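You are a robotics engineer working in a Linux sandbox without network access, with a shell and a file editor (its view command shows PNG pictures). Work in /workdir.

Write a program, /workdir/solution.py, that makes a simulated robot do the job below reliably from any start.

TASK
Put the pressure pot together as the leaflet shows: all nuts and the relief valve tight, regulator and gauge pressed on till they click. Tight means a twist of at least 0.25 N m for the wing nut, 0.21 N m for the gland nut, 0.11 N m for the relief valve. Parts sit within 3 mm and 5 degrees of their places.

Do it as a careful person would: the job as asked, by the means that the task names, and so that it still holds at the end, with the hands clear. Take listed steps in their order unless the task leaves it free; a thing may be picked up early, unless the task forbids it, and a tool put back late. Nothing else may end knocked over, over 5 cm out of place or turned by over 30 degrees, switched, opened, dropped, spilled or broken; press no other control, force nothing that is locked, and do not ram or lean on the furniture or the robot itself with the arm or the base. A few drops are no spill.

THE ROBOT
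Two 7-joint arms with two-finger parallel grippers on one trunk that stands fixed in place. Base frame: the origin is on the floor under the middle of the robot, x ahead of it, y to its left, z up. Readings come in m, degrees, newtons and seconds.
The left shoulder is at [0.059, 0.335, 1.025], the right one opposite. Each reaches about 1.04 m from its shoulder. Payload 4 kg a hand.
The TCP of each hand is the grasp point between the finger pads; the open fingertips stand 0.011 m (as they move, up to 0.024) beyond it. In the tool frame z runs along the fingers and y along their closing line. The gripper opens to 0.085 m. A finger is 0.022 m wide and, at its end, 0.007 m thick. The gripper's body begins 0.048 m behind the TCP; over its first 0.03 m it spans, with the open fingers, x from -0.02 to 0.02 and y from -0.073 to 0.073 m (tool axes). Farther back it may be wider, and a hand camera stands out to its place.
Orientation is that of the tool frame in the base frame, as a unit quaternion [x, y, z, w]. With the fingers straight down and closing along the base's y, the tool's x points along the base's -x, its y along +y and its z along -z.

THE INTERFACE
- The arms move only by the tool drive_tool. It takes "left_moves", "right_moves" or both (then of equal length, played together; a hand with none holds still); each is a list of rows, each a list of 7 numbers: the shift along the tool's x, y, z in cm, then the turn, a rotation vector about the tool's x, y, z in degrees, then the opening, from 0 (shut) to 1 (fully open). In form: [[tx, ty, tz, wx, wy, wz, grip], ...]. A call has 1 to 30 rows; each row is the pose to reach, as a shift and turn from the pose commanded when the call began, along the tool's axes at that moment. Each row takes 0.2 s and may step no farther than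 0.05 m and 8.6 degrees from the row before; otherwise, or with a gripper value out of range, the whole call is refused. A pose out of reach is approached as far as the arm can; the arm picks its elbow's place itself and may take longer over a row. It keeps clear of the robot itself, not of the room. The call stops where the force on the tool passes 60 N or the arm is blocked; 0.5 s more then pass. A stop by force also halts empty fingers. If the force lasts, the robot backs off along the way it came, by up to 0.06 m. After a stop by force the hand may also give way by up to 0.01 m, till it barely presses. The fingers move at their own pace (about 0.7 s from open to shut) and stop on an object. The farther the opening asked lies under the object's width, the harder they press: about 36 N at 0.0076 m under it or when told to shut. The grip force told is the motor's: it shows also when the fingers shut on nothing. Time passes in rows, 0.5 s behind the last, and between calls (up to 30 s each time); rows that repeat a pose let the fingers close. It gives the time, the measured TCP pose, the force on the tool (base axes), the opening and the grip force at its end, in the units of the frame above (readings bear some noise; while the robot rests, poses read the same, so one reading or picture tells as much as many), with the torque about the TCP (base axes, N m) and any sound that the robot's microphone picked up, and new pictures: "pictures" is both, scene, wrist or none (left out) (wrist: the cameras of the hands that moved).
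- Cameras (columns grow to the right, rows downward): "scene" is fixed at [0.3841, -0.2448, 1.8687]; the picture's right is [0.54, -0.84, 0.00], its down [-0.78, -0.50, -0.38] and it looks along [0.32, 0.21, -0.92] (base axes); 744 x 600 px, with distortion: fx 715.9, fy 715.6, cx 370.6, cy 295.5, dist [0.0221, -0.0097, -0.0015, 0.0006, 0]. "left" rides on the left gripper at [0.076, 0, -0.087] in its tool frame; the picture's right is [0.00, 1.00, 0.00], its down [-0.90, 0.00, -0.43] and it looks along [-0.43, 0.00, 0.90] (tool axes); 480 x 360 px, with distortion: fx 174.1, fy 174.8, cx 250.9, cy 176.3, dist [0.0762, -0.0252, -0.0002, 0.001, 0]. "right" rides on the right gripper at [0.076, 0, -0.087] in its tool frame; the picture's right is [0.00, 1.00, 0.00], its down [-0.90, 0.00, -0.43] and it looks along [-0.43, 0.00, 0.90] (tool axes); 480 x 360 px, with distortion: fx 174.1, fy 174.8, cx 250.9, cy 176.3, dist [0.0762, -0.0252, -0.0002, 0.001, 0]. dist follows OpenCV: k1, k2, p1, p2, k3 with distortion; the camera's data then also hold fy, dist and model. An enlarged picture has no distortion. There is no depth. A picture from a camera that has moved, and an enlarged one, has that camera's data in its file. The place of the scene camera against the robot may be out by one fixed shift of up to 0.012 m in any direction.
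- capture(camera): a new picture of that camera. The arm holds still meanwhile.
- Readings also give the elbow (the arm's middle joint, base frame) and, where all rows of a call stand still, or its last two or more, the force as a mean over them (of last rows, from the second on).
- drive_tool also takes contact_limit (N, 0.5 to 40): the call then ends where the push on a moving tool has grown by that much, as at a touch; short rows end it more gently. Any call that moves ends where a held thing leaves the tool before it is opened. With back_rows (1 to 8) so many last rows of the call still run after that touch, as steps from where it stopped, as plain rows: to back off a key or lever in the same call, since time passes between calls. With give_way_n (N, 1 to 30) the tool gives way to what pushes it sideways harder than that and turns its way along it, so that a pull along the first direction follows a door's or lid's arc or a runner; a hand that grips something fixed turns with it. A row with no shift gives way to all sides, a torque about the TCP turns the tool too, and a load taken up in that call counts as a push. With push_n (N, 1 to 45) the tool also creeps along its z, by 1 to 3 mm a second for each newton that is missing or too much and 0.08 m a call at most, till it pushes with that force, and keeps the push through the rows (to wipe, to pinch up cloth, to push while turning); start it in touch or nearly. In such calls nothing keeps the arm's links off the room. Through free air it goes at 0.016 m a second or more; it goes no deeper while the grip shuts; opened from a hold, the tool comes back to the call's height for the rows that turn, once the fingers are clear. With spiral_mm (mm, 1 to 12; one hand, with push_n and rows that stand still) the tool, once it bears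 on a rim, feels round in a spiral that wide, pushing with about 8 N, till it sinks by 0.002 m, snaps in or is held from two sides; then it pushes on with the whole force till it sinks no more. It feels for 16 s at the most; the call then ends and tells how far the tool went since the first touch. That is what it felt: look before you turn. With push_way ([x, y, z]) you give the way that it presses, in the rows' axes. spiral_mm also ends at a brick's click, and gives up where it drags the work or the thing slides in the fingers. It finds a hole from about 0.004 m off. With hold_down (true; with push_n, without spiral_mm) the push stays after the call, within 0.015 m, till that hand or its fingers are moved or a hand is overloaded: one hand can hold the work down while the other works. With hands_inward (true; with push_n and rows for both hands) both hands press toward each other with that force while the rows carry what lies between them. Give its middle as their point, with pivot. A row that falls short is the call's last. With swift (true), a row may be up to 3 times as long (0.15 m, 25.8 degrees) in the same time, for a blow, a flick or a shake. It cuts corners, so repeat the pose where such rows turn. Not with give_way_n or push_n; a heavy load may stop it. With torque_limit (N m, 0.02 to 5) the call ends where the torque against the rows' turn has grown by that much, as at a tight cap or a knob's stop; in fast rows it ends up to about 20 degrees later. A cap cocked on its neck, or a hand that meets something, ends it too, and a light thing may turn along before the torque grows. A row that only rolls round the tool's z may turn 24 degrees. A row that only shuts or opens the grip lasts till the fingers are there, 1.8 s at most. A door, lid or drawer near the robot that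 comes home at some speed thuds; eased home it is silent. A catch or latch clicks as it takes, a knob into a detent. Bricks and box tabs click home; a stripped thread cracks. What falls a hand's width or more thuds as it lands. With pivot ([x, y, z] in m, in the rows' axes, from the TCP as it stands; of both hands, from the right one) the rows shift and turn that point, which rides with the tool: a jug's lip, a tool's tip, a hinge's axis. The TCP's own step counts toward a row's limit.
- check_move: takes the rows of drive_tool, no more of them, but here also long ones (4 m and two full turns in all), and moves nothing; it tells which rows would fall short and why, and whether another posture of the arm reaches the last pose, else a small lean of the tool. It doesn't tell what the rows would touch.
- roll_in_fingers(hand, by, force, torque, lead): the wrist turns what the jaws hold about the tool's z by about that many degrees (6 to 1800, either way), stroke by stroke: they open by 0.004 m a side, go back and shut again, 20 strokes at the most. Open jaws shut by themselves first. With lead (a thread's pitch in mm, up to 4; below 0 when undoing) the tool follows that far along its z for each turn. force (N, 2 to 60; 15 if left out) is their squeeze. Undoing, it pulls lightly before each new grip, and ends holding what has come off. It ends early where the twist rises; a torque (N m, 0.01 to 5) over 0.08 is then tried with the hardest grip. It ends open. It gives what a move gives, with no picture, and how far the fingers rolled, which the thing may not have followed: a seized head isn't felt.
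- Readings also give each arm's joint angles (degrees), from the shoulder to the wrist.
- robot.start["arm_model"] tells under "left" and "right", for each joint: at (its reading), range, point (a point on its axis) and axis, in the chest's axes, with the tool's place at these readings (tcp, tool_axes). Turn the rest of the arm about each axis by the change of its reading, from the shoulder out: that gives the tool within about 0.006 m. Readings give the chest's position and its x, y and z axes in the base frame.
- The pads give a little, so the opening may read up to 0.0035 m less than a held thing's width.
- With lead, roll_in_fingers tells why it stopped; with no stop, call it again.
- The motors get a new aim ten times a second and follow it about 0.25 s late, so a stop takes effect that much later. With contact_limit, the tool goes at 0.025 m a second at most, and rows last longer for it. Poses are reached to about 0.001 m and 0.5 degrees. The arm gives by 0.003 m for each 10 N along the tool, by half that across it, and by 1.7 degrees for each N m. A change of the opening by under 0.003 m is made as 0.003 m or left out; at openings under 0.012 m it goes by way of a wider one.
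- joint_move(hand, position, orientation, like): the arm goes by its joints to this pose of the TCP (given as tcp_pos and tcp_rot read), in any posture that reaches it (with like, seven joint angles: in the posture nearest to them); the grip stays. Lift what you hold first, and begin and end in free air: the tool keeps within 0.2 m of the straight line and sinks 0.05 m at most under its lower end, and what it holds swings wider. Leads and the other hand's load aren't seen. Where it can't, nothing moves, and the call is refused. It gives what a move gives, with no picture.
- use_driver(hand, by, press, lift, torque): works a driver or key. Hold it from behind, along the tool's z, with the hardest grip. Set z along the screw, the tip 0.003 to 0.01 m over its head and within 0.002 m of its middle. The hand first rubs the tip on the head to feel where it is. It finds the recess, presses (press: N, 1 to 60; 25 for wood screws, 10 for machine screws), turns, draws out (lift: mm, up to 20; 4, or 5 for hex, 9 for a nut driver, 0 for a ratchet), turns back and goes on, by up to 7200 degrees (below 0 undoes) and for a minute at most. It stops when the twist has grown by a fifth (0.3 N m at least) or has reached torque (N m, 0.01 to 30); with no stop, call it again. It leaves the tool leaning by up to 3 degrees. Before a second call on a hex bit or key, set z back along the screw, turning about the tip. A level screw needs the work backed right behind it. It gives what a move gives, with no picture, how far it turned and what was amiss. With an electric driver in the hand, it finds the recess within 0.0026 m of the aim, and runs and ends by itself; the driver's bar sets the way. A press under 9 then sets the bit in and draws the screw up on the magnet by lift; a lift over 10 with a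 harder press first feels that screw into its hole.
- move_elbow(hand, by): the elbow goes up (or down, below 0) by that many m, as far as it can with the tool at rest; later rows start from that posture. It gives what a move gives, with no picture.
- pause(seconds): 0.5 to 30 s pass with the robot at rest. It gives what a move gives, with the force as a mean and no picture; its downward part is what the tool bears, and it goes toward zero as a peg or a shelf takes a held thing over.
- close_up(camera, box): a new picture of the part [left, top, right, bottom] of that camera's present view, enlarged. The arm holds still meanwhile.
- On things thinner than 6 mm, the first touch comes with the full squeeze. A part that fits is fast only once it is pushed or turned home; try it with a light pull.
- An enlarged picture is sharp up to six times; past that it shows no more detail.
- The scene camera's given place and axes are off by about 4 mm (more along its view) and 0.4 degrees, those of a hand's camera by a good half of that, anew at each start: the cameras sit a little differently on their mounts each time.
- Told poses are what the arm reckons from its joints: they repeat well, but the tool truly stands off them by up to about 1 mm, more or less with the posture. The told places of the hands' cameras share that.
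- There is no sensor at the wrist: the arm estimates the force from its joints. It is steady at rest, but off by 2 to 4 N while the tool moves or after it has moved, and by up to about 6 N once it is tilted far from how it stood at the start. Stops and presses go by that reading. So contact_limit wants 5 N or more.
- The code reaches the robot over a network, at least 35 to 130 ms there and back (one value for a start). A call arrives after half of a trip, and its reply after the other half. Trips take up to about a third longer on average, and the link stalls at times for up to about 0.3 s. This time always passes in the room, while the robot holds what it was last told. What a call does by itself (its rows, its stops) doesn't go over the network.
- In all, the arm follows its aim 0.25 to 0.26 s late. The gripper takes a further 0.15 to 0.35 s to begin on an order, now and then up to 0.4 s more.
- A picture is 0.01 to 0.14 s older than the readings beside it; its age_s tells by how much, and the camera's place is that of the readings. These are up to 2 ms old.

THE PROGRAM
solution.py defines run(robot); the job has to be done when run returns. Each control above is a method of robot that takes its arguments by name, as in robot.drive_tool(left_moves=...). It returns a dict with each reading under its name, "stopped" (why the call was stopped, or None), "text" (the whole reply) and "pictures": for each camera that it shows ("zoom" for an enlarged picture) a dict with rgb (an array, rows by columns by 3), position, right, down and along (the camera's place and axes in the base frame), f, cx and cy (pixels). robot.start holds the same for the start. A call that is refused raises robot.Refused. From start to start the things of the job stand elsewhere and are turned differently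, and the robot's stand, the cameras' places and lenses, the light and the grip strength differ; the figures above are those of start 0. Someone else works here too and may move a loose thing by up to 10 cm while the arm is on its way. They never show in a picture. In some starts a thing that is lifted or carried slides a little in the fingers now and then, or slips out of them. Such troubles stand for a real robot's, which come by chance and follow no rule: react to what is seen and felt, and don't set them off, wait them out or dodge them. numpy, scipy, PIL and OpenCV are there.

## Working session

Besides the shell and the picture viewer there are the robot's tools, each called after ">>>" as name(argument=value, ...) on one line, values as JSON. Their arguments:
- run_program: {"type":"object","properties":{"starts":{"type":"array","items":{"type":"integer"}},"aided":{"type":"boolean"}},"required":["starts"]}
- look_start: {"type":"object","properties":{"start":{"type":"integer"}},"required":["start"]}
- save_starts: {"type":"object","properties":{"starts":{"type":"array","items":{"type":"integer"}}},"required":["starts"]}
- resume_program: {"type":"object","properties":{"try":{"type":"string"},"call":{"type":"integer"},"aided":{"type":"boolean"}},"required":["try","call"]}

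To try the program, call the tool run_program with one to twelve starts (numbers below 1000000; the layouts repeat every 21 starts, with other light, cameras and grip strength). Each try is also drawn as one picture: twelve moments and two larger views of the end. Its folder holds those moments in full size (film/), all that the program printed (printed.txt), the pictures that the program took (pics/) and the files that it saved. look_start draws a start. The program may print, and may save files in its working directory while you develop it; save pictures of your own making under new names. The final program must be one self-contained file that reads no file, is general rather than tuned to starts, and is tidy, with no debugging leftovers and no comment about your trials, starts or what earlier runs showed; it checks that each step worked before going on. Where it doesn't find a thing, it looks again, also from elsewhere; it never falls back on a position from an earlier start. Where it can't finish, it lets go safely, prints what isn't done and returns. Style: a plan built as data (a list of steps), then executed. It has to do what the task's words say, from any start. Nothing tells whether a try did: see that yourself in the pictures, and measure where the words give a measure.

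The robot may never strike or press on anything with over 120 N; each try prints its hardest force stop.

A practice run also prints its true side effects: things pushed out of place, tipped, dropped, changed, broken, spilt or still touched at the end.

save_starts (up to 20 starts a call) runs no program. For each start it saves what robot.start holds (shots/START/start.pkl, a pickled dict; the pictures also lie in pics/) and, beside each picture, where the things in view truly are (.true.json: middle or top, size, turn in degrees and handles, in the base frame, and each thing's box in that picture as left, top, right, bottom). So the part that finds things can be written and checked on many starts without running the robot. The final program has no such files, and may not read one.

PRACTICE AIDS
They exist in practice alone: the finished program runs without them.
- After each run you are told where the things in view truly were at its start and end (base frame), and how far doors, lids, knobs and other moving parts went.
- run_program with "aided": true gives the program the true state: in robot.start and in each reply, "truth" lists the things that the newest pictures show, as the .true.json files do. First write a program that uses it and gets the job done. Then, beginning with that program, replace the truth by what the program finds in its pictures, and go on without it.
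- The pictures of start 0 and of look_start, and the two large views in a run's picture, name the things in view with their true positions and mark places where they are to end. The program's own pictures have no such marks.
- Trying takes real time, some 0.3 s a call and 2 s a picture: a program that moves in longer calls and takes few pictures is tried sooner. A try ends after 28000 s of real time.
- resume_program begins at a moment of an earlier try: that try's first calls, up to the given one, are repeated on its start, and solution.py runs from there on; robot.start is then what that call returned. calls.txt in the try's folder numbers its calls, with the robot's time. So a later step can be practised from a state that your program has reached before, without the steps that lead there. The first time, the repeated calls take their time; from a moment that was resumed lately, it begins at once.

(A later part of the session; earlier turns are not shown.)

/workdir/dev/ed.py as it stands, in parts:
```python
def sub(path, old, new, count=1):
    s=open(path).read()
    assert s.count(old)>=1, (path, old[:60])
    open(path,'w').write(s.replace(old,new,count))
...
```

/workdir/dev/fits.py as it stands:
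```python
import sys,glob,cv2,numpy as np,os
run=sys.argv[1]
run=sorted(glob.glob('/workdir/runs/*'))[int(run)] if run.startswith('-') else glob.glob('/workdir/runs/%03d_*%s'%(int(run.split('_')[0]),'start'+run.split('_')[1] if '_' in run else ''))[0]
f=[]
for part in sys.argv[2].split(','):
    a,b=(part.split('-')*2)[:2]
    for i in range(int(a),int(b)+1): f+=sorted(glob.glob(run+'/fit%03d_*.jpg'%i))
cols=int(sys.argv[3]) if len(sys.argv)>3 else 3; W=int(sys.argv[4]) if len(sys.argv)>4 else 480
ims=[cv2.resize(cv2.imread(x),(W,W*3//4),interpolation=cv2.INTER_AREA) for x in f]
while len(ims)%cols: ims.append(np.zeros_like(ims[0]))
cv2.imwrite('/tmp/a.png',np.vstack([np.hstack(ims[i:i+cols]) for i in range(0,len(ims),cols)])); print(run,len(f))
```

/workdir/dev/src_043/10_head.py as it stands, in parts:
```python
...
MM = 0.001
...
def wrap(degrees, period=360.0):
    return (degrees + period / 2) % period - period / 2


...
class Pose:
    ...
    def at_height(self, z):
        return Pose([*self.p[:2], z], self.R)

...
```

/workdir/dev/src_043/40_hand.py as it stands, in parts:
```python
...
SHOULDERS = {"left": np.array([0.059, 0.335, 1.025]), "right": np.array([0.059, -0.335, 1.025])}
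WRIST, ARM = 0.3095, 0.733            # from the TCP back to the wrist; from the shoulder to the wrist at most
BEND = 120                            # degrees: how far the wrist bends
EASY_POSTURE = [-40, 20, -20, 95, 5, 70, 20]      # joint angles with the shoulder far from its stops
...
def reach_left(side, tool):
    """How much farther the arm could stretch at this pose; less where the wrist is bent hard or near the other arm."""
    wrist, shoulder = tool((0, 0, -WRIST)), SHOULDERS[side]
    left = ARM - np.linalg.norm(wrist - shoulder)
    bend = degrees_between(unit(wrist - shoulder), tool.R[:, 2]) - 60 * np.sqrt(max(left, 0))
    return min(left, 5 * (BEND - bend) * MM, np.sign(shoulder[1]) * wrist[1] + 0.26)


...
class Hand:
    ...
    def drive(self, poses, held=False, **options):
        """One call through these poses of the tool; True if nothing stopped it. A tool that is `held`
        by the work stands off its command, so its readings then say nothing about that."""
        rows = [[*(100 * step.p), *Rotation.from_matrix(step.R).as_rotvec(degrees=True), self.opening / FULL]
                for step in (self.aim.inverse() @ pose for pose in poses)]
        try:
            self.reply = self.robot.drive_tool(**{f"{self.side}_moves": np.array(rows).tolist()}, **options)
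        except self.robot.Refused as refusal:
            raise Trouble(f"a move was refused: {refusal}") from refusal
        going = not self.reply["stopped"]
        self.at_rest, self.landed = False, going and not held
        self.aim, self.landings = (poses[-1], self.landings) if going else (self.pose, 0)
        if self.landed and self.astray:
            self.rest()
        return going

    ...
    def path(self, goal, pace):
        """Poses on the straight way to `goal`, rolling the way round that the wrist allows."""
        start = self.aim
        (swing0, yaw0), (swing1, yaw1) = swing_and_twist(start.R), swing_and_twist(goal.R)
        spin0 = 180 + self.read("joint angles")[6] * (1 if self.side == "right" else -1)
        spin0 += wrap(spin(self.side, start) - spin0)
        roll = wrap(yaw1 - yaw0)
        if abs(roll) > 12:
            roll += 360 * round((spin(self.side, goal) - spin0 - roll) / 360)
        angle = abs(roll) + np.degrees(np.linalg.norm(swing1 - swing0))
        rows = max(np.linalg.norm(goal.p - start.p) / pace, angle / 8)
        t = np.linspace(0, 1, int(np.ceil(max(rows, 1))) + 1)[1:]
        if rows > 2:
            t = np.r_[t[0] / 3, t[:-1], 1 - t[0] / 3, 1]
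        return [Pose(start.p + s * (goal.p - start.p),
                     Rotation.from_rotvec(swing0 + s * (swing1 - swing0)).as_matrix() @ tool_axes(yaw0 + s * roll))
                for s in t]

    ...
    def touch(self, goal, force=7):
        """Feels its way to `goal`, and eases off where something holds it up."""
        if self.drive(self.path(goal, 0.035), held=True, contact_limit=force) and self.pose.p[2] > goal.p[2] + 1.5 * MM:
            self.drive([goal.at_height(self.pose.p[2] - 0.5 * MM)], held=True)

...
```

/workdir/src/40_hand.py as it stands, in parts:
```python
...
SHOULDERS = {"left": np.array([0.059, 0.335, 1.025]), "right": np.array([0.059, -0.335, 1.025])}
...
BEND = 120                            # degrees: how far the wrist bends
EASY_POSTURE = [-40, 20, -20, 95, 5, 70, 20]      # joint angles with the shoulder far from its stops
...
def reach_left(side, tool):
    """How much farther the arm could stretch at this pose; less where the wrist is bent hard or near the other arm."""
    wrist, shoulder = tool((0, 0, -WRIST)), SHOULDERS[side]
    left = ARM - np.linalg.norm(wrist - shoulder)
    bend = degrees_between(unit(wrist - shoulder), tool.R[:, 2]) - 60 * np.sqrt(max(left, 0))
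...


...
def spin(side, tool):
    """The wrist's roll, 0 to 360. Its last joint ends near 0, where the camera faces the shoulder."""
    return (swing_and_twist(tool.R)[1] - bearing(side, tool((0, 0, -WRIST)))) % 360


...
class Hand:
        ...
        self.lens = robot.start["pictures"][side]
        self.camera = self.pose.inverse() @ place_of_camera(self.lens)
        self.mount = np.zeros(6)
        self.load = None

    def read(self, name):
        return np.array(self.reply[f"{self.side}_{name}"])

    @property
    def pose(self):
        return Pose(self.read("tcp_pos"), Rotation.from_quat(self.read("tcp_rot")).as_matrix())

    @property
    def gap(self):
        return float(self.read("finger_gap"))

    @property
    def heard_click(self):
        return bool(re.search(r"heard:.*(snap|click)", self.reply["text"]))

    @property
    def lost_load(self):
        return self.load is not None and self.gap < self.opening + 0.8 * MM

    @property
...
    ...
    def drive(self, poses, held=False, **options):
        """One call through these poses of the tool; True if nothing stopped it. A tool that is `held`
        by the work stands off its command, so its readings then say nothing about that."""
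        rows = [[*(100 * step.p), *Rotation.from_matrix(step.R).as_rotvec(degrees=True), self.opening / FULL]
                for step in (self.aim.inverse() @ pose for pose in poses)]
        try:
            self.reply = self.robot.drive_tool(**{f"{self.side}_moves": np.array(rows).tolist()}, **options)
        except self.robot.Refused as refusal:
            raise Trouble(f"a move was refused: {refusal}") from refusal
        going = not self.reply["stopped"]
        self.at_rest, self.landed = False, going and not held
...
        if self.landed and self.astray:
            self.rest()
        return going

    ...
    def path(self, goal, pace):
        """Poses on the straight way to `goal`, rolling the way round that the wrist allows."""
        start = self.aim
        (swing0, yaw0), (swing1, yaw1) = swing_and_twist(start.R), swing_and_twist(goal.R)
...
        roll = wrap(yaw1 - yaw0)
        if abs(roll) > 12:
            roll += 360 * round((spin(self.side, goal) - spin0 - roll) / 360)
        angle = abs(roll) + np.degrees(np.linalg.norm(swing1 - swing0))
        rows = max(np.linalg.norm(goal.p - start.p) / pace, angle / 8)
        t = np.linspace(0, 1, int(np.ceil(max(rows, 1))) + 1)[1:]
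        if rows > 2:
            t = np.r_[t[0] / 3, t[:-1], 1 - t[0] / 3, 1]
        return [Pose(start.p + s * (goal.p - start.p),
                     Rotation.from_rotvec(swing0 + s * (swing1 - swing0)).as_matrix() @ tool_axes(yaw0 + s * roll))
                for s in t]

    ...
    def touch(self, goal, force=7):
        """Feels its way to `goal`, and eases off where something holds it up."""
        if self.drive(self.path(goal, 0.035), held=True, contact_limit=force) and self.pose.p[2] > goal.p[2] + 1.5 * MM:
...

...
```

```bash
cd /workdir; cat dev/ed.py; cp -r src dev/src_043; python3 - <<'E'
exec(open('dev/ed.py').read())
sub(H,'''    @property
    def wound(self):
        """Whether the empty arm has its shoulder turned the other way round, close to its stop."""
        return self.load is None and abs(self.read("joint angles")[0]) > 100
''','''    @property
    def roll(self):
        """Where the last joint stands, counted like `spin`."""
        return 180 + self.read("joint angles")[6] * (1 if self.side == "right" else -1)

    @property
    def wound(self):
        """Whether the empty arm has its shoulder or its wrist turned the other way round, close to their stops."""
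        flipped = self.pose.tilt > 150 and abs(wrap(self.roll - spin(self.side, self.pose))) > 65
        return self.load is None and (flipped or abs(self.read("joint angles")[0]) > 100)
''')
sub(H,'''        spin0 = 180 + self.read("joint angles")[6] * (1 if self.side == "right" else -1)
        spin0 += wrap(spin(self.side, start) - spin0)
''','''        spin0 = self.roll + wrap(spin(self.side, start) - self.roll)
''')
sub(H,'''        self.aim, self.landings = (poses[-1], self.landings) if going else (self.pose, 0)
''','''        arrived = going and "out of reach" not in self.reply["text"]
        self.aim, self.landings = (poses[-1], self.landings) if arrived else (self.pose, 0)
''')
sub(H,'''            self.drive([goal.at_height(self.pose.p[2] - 0.5 * MM)], held=True)''','''            self.drive([self.aim.at_height(self.pose.p[2] - 0.5 * MM)], held=True)''')
sub(H,'''WRIST, ARM = 0.3095, 0.733            # from the TCP back to the wrist; from the shoulder to the wrist at most
''','''WRIST = 0.3095                        # from the TCP back to the wrist
FOLDED, ARM = 0.3, 0.733              # from the shoulder to the wrist, at least and at most
''')
sub(H,'''    return min(left, 5 * (BEND - bend) * MM, np.sign(shoulder[1]) * wrist[1] + 0.26)''','''    return min(left, ARM - left - FOLDED, 5 * (BEND - bend) * MM, np.sign(shoulder[1]) * wrist[1] + 0.26)''')
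E
grep -n "^>\|^!!\|RESULT\|DROP\|where\|made out" runs/043_start158/log.txt | cut -c1-170 | awk '{printf "%s | ", $0} END {print ""}' | sed 's/[0-9]*:> recover | [0-9]*:> search | //g' | cut -c1-6000
```

```text
def sub(path, old, new, count=1):
    s=open(path).read()
    assert s.count(old)>=1, (path, old[:60])
    open(path,'w').write(s.replace(old,new,count))
def span(path, first, after, new):
    s=open(path).read(); a=s.index(first); b=s.index(after,a) if after else len(s)
    open(path,'w').write(s[:a]+new+s[b:])
S='src/20_shapes.py'; V='src/30_vision.py'; H='src/40_hand.py'; P='src/50_plan.py'; B='src/60_bench.py'; C='src/70_crew.py'; J='src/75_job.py'
1:> search | 18:> draw_pot | 37:> calibrate right | 45:> calibrate left | 57:> pick wing nut | 77:DROP wing nut (657.0 -210.9 853.8) yaw 4.3 tilt 19.1 | 80:!! trouble: the wing nut slipped out of the fingers | 85:> examine wing nut  | 91:  made out wing nut q0.68 (652.1 -211.0 748.5) yaw 4.6 tilt 0.0 TRUE+0.9-1.0-0.0 t0 | 93:> pick wing nut | 94:> draw_pot wing nut | 100:!! trouble: there is no room to take the wing nut | 105:> examine wing nut  | 111:  made out wing nut q0.70 (651.9 -211.5 748.2) yaw 4.9 tilt 0.0 TRUE+1.1-0.5+0.3 t0 | 113:> pick wing nut | 114:> pick_fallen wing nut | 115:> draw_pot wing nut | 126:!! trouble: the fingers met something beside the wing nut | 133:> examine wing nut  | 139:  made out wing nut q0.72 (651.9 -211.3 748.9) yaw 4.6 tilt 0.0 TRUE+1.1-0.7-0.4 t0 | 141:> pick wing nut | 142:> draw_pot wing nut | 148:!! trouble: there is no room to take the wing nut | 153:> examine wing nut  | 159:  made out wing nut q0.68 (651.8 -211.3 748.6) yaw 4.6 tilt 0.0 TRUE+1.2-0.7-0.1 t0 | 161:> pick wing nut | 162:> pick_fallen wing nut | 163:> draw_pot wing nut | 174:!! trouble: the fingers met something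 beside the wing nut | 181:> examine wing nut  | 187:  made out wing nut q0.67 (651.7 -211.3 748.4) yaw 4.7 tilt 0.0 TRUE+1.3-0.7+0.1 t0 | 189:> pick wing nut | 190:> draw_pot wing nut | 196:!! trouble: there is no room to take the wing nut | 201:> examine wing nut  | 207:  made out wing nut q0.67 (651.8 -211.6 748.3) yaw 4.8 tilt 0.0 TRUE+1.2-0.4+0.2 t0 | 209:> pick wing nut | 210:> pick_fallen wing nut | 211:> draw_pot wing nut | 222:!! trouble: the fingers met something beside the wing nut | 229:> examine wing nut  | 235:  made out wing nut q0.67 (652.0 -211.5 748.3) yaw 4.4 tilt 0.0 TRUE+1.0-0.5+0.2 t0 | 237:> pick wing nut | 238:> draw_pot wing nut | 244:!! trouble: there is no room to take the wing nut | 249:> examine wing nut  | 255:  made out wing nut q0.73 (651.9 -211.3 748.5) yaw 4.8 tilt 0.0 TRUE+1.1-0.7+0.0 t0 | 257:> pick wing nut | 258:> pick_fallen wing nut | 259:> draw_pot wing nut | 270:!! trouble: the fingers met something beside the wing nut | 277:> examine wing nut  | 283:  made out wing nut q0.67 (651.8 -211.1 748.6) yaw 4.5 tilt 0.0 TRUE+1.2-0.9-0.1 t0 | 285:> pick wing nut | 286:> draw_pot wing nut | 292:!! trouble: there is no room to take the wing nut | 297:> examine wing nut  | 303:  made out wing nut q0.68 (652.3 -211.1 748.3) yaw 4.8 tilt 0.0 TRUE+0.7-0.9+0.2 t0 | 305:> pick wing nut | 306:> pick_fallen wing nut | 307:> draw_pot wing nut | 318:!! trouble: the fingers met something beside the wing nut | 325:> examine wing nut  | 329:RESULT 6 wing nut FAIL too many calls 240 calls 905s  | 331:  where [([0.653, -0.212, 0.758], 0), ([0.639, -0.278, 0.758], 0), ([0.644, -0.343, 0.758], 0)] | 333:> pick gauge | 351:DROP gauge (684.4 174.0 874.1) yaw -1.4 tilt 34.4 | 354:!! trouble: the gauge slipped out of the fingers | 366:> examine gauge  | 372:  made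 out gauge q0.21 (563.9 329.2 762.0) yaw -180.0 tilt 177.2 TRUE-163.0-243.5-726.0 t180 | 374:> examine gauge  | 380:  made out gauge q0.32 (902.0 -192.6 747.0) yaw -10.4 tilt 68.4 TRUE-518.7+276.9-735.7 t180 | 382:> examine gauge  | 388:  made out gauge q0.20 (916.2 -90.8 790.3) yaw -179.9 tilt 173.7 TRUE-517.0+178.6-754.4 t180 | 395:> examine gauge  | 401:  made out gauge q0.14 (789.7 -273.4 729.8) yaw 133.7 tilt 24.5 TRUE-383.6+355.0-728.1 t180 | 403:> examine gauge  | 409:  made out gauge q0.15 (442.7 208.3 750.4) yaw 180.0 tilt 90.3 TRUE-60.7-122.3-732.3 t180 | 411:> examine gauge  | 418:  made out gauge q0.21 (975.4 -291.6 758.1) yaw 158.7 tilt 66.4 TRUE-559.7+372.5-747.3 t180 | 424:> examine gauge  | 431:  made out gauge q0.25 (907.1 -99.2 737.2) yaw 46.6 tilt 23.6 TRUE-513.1+181.3-735.7 t180 | 433:> examine gauge  | 440:  made out gauge q0.18 (526.2 228.1 772.9) yaw 6.8 tilt 49.7 TRUE-139.7-139.8-766.6 t180 | 442:> examine gauge  | 449:  made out gauge q0.31 (782.3 -337.4 756.8) yaw 155.9 tilt 86.1 TRUE-364.3+423.5-740.0 t180 | 451:!! trouble: can't find the gauge | 462:> examine gauge  | 469:  made out gauge q0.29 (907.4 40.4 764.6) yaw -129.1 tilt 74.7 TRUE-493.8+56.3-751.4 t180 | 471:> examine gauge  | 476:  made out gauge q0.25 (892.2 27.4 742.0) yaw -19.8 tilt 0.0 TRUE-492.2+58.6-742.0 t180 | 478:> examine gauge  | 483:  made out gauge q0.19 (566.6 351.1 732.0) yaw -162.7 tilt 0.0 TRUE-166.6-265.1-732.0 t180 | 489:> examine gauge  | 495:  made out gauge q0.18 (575.6 -181.8 744.6) yaw 112.9 tilt 92.1 TRUE-177.8+285.7-725.9 t180 | 497:> examine gauge  | 503:  made out gauge q0.28 (592.1 234.5 747.0) yaw -172.0 tilt 88.0 TRUE-174.1-149.6-729.6 t180 | 505:> examine gauge  | 510:RESULT 12 gauge FAIL too many calls 244 calls 821s  | 513:  where [([0.4, 0.086, 0.018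], 180)] | 515:> pick washer | 533:DROP washer (614.4 -322.2 781.0) yaw 0.0 tilt 0.0 | 536:!! trouble: the washer slipped out of the fingers | 541:> examine washer  | 546:  made out washer q0.84 (614.4 -321.7 748.4) yaw -132.6 tilt 0.0 TRUE+0.6-1.3-0.4 t0 | 548:> pick washer | 558:!! trouble: the fingers met something beside the washer | 564:> examine washer  | 569:  made out washer q0.82 (614.6 -322.0 748.6) yaw 77.2 tilt 0.0 TRUE+0.4-1.0-0.6 t0 | 571:> pick washer | 581:!! trouble: the fingers met something beside the washer | 587:> examine washer  | 592:  made out washer q0.81 (614.5 -321.9 748.7) yaw 19.0 tilt 0.0 TRUE+0.5-1.1-0.7 t0 | 594:> pick washer | 604:!! trouble: the fingers met something beside the washer | 610:> examine washer  | 615:  made out washer q0.81 (614.6 -321.9 748.5) yaw 0.0 tilt 0.0 TRUE+0.4-1.1-0.5 t0 | 617:> pick washer | 627:!! trouble: the fingers met something beside the washer | 633:> examine washer  | 638:  made out washer q0.79 (614.4 -322.0 748.4) yaw 19.0 tilt 0.0 TRUE+0.6-1.0-0.4 t0 | 640:> pick washer | 650:!! trouble: the fingers met something beside the washer | 656:> examine washer  | 661:  made out washer q0.85 (614.6 -321.6 748.5) yaw -0.0 tilt 0.0 TRUE+0.4-1.4-0.5 t0 | 663:> pick washer | 673:!
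```

```bash
cd /workdir; sed -n '1,17p;92,127p' runs/043_start158/log.txt | cut -c1-200; sed -n 545,560p runs/043_start158/log.txt | cut -c1-200; ls runs/043_start158 | grep -v ^fit | head -20; cat /tmp/r1.py; grep -n "made out washer" -A1 runs/043_start158/log.txt | head -4
```

```text
> search
  #1 t5 r n21  (431.4 -453.4 1034.2) yaw-156.8 ln0.3 F 0 2 -0 Mz -0.13 gap85.2/0 q-21,13,94,41 
  #2 t6 r n5  (430.4 -500.1 1019.7) yaw-179.9 ln0.4 F -1 3 1 Mz 0.02 gap85.2/0 q-23,15,94,26 
  #3 t11 l n21  (512.9 235.4 1056.5) yaw138.4 ln19.6 F 0 -1 -1 Mz 0.08 gap85.2/0 q9,9,98,22 
  #4 t13 l n8  (518.8 239.7 1058.5) yaw179.9 ln25.4 F 0 0 1 Mz 0.00 gap85.2/0 q12,6,104,-20 
  #11 t36 r n9  (519.3 -238.9 1058.2) yaw179.9 ln25.2 F -2 -1 0 Mz -0.01 gap85.2/0 q6,6,103,-22 
  assign pot 0.82 TRUE-1.0+1.8+0.0 y-0 t0 | next []
  assign liner 0.63 TRUE+3.9+2.6+0.0 y-0 t0 | next ['0.27 (722 -353)']
  assign gasket 0.88 TRUE+3.7+1.3+0.0 y+0 t0 | next []
  assign lid 0.92 TRUE-0.8-1.6+0.0 y+0 t0 | next ['0.20 (964 11)']
  assign washer 0.83 TRUE+2.8+2.8+0.0 y+0 t0 0.79 TRUE+2.5+2.2+0.0 y+0 t0 0.79 TRUE+2.9+2.5+0.0 y+0 t0 | next ['0.63 (559 282)']
  assign wing nut 0.87 TRUE+3.6+3.0+0.0 y+0 t0 0.86 TRUE+3.5+2.4+0.0 y+1 t0 0.79 TRUE+3.3+1.5+0.0 y+1 t0 | next ['0.62 (576 479)']
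  assign tube 0.62 TRUE+0.0-1.9+0.0 y-0 t0 | next ['0.30 (606 -267)']
  assign gland nut 0.84 TRUE+0.6-1.7+0.0 y-0 t0 | next ['0.29 (941 -188)']
  assign valve 0.90 TRUE+0.7-1.8+0.0 y-0 t0 | next ['0.28 (935 -193)']
  assign gauge 0.88 TRUE+0.2-0.0+0.0 y-4 t0 | next ['0.33 (927 -193)']
  assign regulator 0.89 TRUE+1.0+0.0+0.0 y-4 t0 | next ['0.20 (916 -190)']
  fit16 make_out wing nut (652.1 -211.0 748.5) yaw 4.6 tilt 0.0 q0.68 d+0.0+0.0+0.0 TRUE+0.9-1.0-0.5 y+0 t0
> pick wing nut
> draw_pot wing nut
  #98 t190 r n1  (652.5 -210.7 910.8) yaw-78.4 ln0.2 F 0 2 -0 Mz -0.04 gap85.2/0 q-1,49,61,78 
  #99 t193 r n13  (560.0 -27.3 976.6) yaw-148.3 ln10.1 F 0 -1 1 Mz -0.10 gap85.2/0 q23,34,74,-6 
  scan 0.98
  fit17 locate pot (576.1 -16.9 740.3) yaw 5.1 tilt 0.0 q0.90 d-0.7+0.4+0.3 TRUE+0.9-0.1-0.3 y-0 t0
  fit18 sight pot (576.1 -16.9 740.0) yaw 5.1 tilt 0.0 q0.89 d+0.0-0.0+0.0 TRUE+0.9-0.1+0.0 y-0 t0
!! trouble: there is no room to take the wing nut
> recover
> search
  #102 t200 r n9  (520.3 -210.5 1008.8) yaw179.9 ln25.5 F -2 0 2 Mz -0.01 gap85.2/0 q18,10,109,-30 
  cands wing nut 0.89 (653 -212 754) t0; wing nut 0.89 (653 -212 754) t0; wing nut 0.89 (653 -212 754) t0; wing nut 0.88 (653 -212 754) t0;
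> examine wing nut 
  #105 t206 r n7  (652.7 -211.7 888.0) yaw-168.3 ln0.2 F -2 2 1 Mz -0.12 gap85.2/0 q8,48,63,-3 
  #106 t206 r n1  (652.8 -212.1 882.9) yaw-168.4 ln0.0 F 0 1 3 Mz -0.05 gap85.2/0 q8,48,64,-3 
  #109 t211 r n14  (652.6 -211.9 883.1) yaw101.8 ln0.1 F -1 -0 1 Mz -0.05 gap85.2/0 q18,48,64,-82 
  #112 t217 r n21  (652.8 -211.6 883.3) yaw-101.6 ln0.2 F -1 1 1 Mz -0.09 gap85.2/0 q2,50,63,57 
  #113 t218 r n5  (652.7 -211.7 883.1) yaw-78.2 ln0.2 F -1 0 1 Mz -0.12 gap85.2/0 q-1,51,63,77 
  made out wing nut q0.70 (651.9 -211.5 748.2) yaw 4.9 tilt 0.0 TRUE+1.1-0.5+0.3 t0
  fit19 make_out wing nut (651.9 -211.5 748.2) yaw 4.9 tilt 0.0 q0.70 d+0.0+0.0+0.0 TRUE+1.1-0.5-0.2 y+0 t0
> pick wing nut
> pick_fallen wing nut
> draw_pot wing nut
  #116 t235 r n1  (652.1 -212.0 911.4) yaw-78.2 ln0.2 F 0 3 0 Mz -0.15 gap85.2/0 q-1,49,61,78 
  #117 t238 r n13  (559.3 -27.1 976.8) yaw-148.6 ln9.9 F 0 -0 1 Mz -0.03 gap85.2/0 q24,34,74,-6 
  scan 0.98
  fit20 locate pot (576.0 -16.7 740.3) yaw 5.0 tilt 0.0 q0.90 d-0.1+0.2+0.3 TRUE+1.0-0.3-0.3 y+0 t0
  fit21 sight pot (576.0 -16.7 740.0) yaw 5.0 tilt 0.0 q0.89 d+0.0-0.0+0.0 TRUE+1.0-0.3+0.0 y+0 t0
  #120 t247 r n15  (429.6 -500.2 1020.1) yaw-180.0 ln0.3 F 1 2 0 Mz -0.17 gap85.2/0 q-23,15,94,26 
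  #121 t252 l n21  (649.2 -182.0 947.1) yaw94.9 ln34.8 F -1 2 2 Mz 0.05 gap27.2/0 q22,60,41,55 
  #122 t254 l n6  (649.6 -181.6 802.0) yaw94.9 ln34.9 F 2 2 2 Mz -0.24 gap27.2/0 q21,69,50,62 
  #123 t255 l n1  (650.5 -192.1 793.6) yaw94.9 ln34.3 F 1 -1 4 Mz -0.02 gap27.2/0 q22,70,47,61 
  #125 t257 l n1 con=7 (651.4 -194.0 790.4) yaw94.9 ln34.2 F 1 2 -1 Mz -0.10 gap27.2/0 q23,71,47,60 STOP-force row 1 
!! trouble: the fingers met something beside the wing nut
> recover
  #617 t1467 r n5  (615.6 -322.2 832.7) yaw-88.9 ln0.2 F -1 2 -1 Mz 0.04 gap85.2/0 q-12,48,79,76 
  made out washer q0.84 (614.4 -321.7 748.4) yaw -132.6 tilt 0.0 TRUE+0.6-1.3-0.4 t0
  fit70 make_out washer (614.4 -321.7 748.4) yaw -132.6 tilt 0.0 q0.84 d+0.0+0.0+0.0 TRUE+0.6-1.3-0.4 y+0 t0
> pick washer
  #620 t1488 r n14  (614.8 -321.7 833.9) yaw-177.8 ln0.2 F 0 0 -1 Mz -0.02 gap32.4/0 q1,45,80,2 
  scan 0.93
  fit71 locate washer (614.3 -322.2 747.8) yaw -132.6 tilt 0.0 q0.93 d-0.1+0.0-0.6 TRUE+0.7-0.8+0.2 y+0 t0
  #623 t1490 r n2  (614.6 -322.6 790.8) yaw-177.7 ln0.1 F 1 1 0 Mz 0.07 gap32.4/0 q1,48,82,2 
  scan 0.90
  fit72 locate washer (614.4 -322.0 747.7) yaw -132.6 tilt 0.0 q0.91 d-0.0-0.0-0.1 TRUE+0.6-1.0+0.3 y+0 t0
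  fit73 settle washer (614.1 -322.1 747.1) yaw -132.6 tilt 0.0 q0.89 d-0.4-0.1-0.6 TRUE+0.9-0.9+0.9 y+0 t0
  fit74 settle washer (614.6 -322.0 748.0) yaw -132.6 tilt 0.0 q0.91 d+0.5+0.1-0.0 TRUE+0.4-1.0+0.0 y+0 t0
  #626 t1492 r n1 con=7 (614.7 -322.2 779.0) yaw-177.7 ln0.1 F -1 2 1 Mz 0.12 gap32.4/0 q1,50,82,2 STOP-force row 1 
!! trouble: the fingers met something beside the washer
> recover
> search
calls.txt
film
film.png
log.txt
looks.pkl
pics
printed.txt
solution.py
state_0.pkl
state_11.pkl
state_13.pkl
state_4.pkl
state_7.pkl
state_8.pkl
exec(open('/workdir/dev/lib.py').read())
def bench(run,key):
    st=pickle.load(open('/workdir/runs/%s/state_%s.pkl'%(run,key),'rb')); fp=lambda t: None if t is None else Pose(*t)
    b=Bench(); b.pot.kind=st['pot'][0]; b.pot.pose=fp(st['pot'][1]); b.pot.missing=False; b.parts=[Part(k,fp(a),False,fp(h[0] if h else a),fp(c)) for k,a,c,*h in st['parts']]; b.stands=np.array(st['stands']); renote(b); return b
def say(b,step,part,failed=[]):
    t=time.time(); room,side,g=b.best_rescue(step,part,failed)
    if g is None: print('none'); return
    tool=part.pose@g; ld=Load(part,g.inverse(),GRIPS[part.kind].width*MM)
    print(part.kind,'room %.1f'%(room*1000),side,'slant %.0f lean %.0f slope %.2f'%(180-tool.tilt,180-g.tilt,tool.R[2,1]),'waist in tool',np.round(tool.inverse()(part.waist)*1000,1),'seat %.1f'%(b.best_seat(step,side,ld)[0]*1000),'%.1fs'%(time.time()-t))
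def lean(p,tilt,az): return Pose(np.array(p)*MM,turn(UP,az)@turn((0,1,0),tilt))
if __name__=='__main__':
    b=bench('037_start134',13); p=[q for q in b.parts if q.kind=='regulator'][0]; p.pose=lean((653,54,756),90,-102); st=PLAN[-1]
    say(b,st,p); s=b.best_spot(p); print(b.pot.pose.p,s,b.spot_margin(b.pot.pose.p,p),b.spot_margin(s,p)); b.pot.pose=Pose(s,b.pot.pose.R); say(b,st,p)
    b=bench('035_start134',3); W=[q for q in b.parts if q.kind=='washer']; p=min(W,key=lambda q:flat(q.pose.p-[0.526,-0.168,0])); print([ps(q.pose) for q in b.parts if q.kind=='wing nut'])
    for az in (-60,120): p.pose=lean((598.6,-224.8,754.3),31,az); say(b,PLAN[3],p)
    b=bench('035_start134',9); p=[q for q in b.parts if q.kind=='tube'][0]
    for az in range(0,360,45): p.pose=p.resting(np.array([0.68,0.2,0.74]),lean((0,0,0),88,az).R); print(az,end=' '); say(b,PLAN[9],p)
546:  made out washer q0.84 (614.4 -321.7 748.4) yaw -132.6 tilt 0.0 TRUE+0.6-1.3-0.4 t0
547-  fit70 make_out washer (614.4 -321.7 748.4) yaw -132.6 tilt 0.0 q0.84 d+0.0+0.0+0.0 TRUE+0.6-1.3-0.4 y+0 t0
--
569:  made out washer q0.82 (614.6 -322.0 748.6) yaw 77.2 tilt 0.0 TRUE+0.4-1.0-0.6 t0
```

```bash
cd /workdir; ls runs/043_start158/pics | sed -n '1,400p' | grep -i "scene" | head; python3 dev/fits.py 043_158 16,70,71 3 480
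```

```text
000_scene.json
000_scene.png
370_scene.json
370_scene.png
646_scene.json
646_scene.png
/workdir/runs/043_start158 3
```

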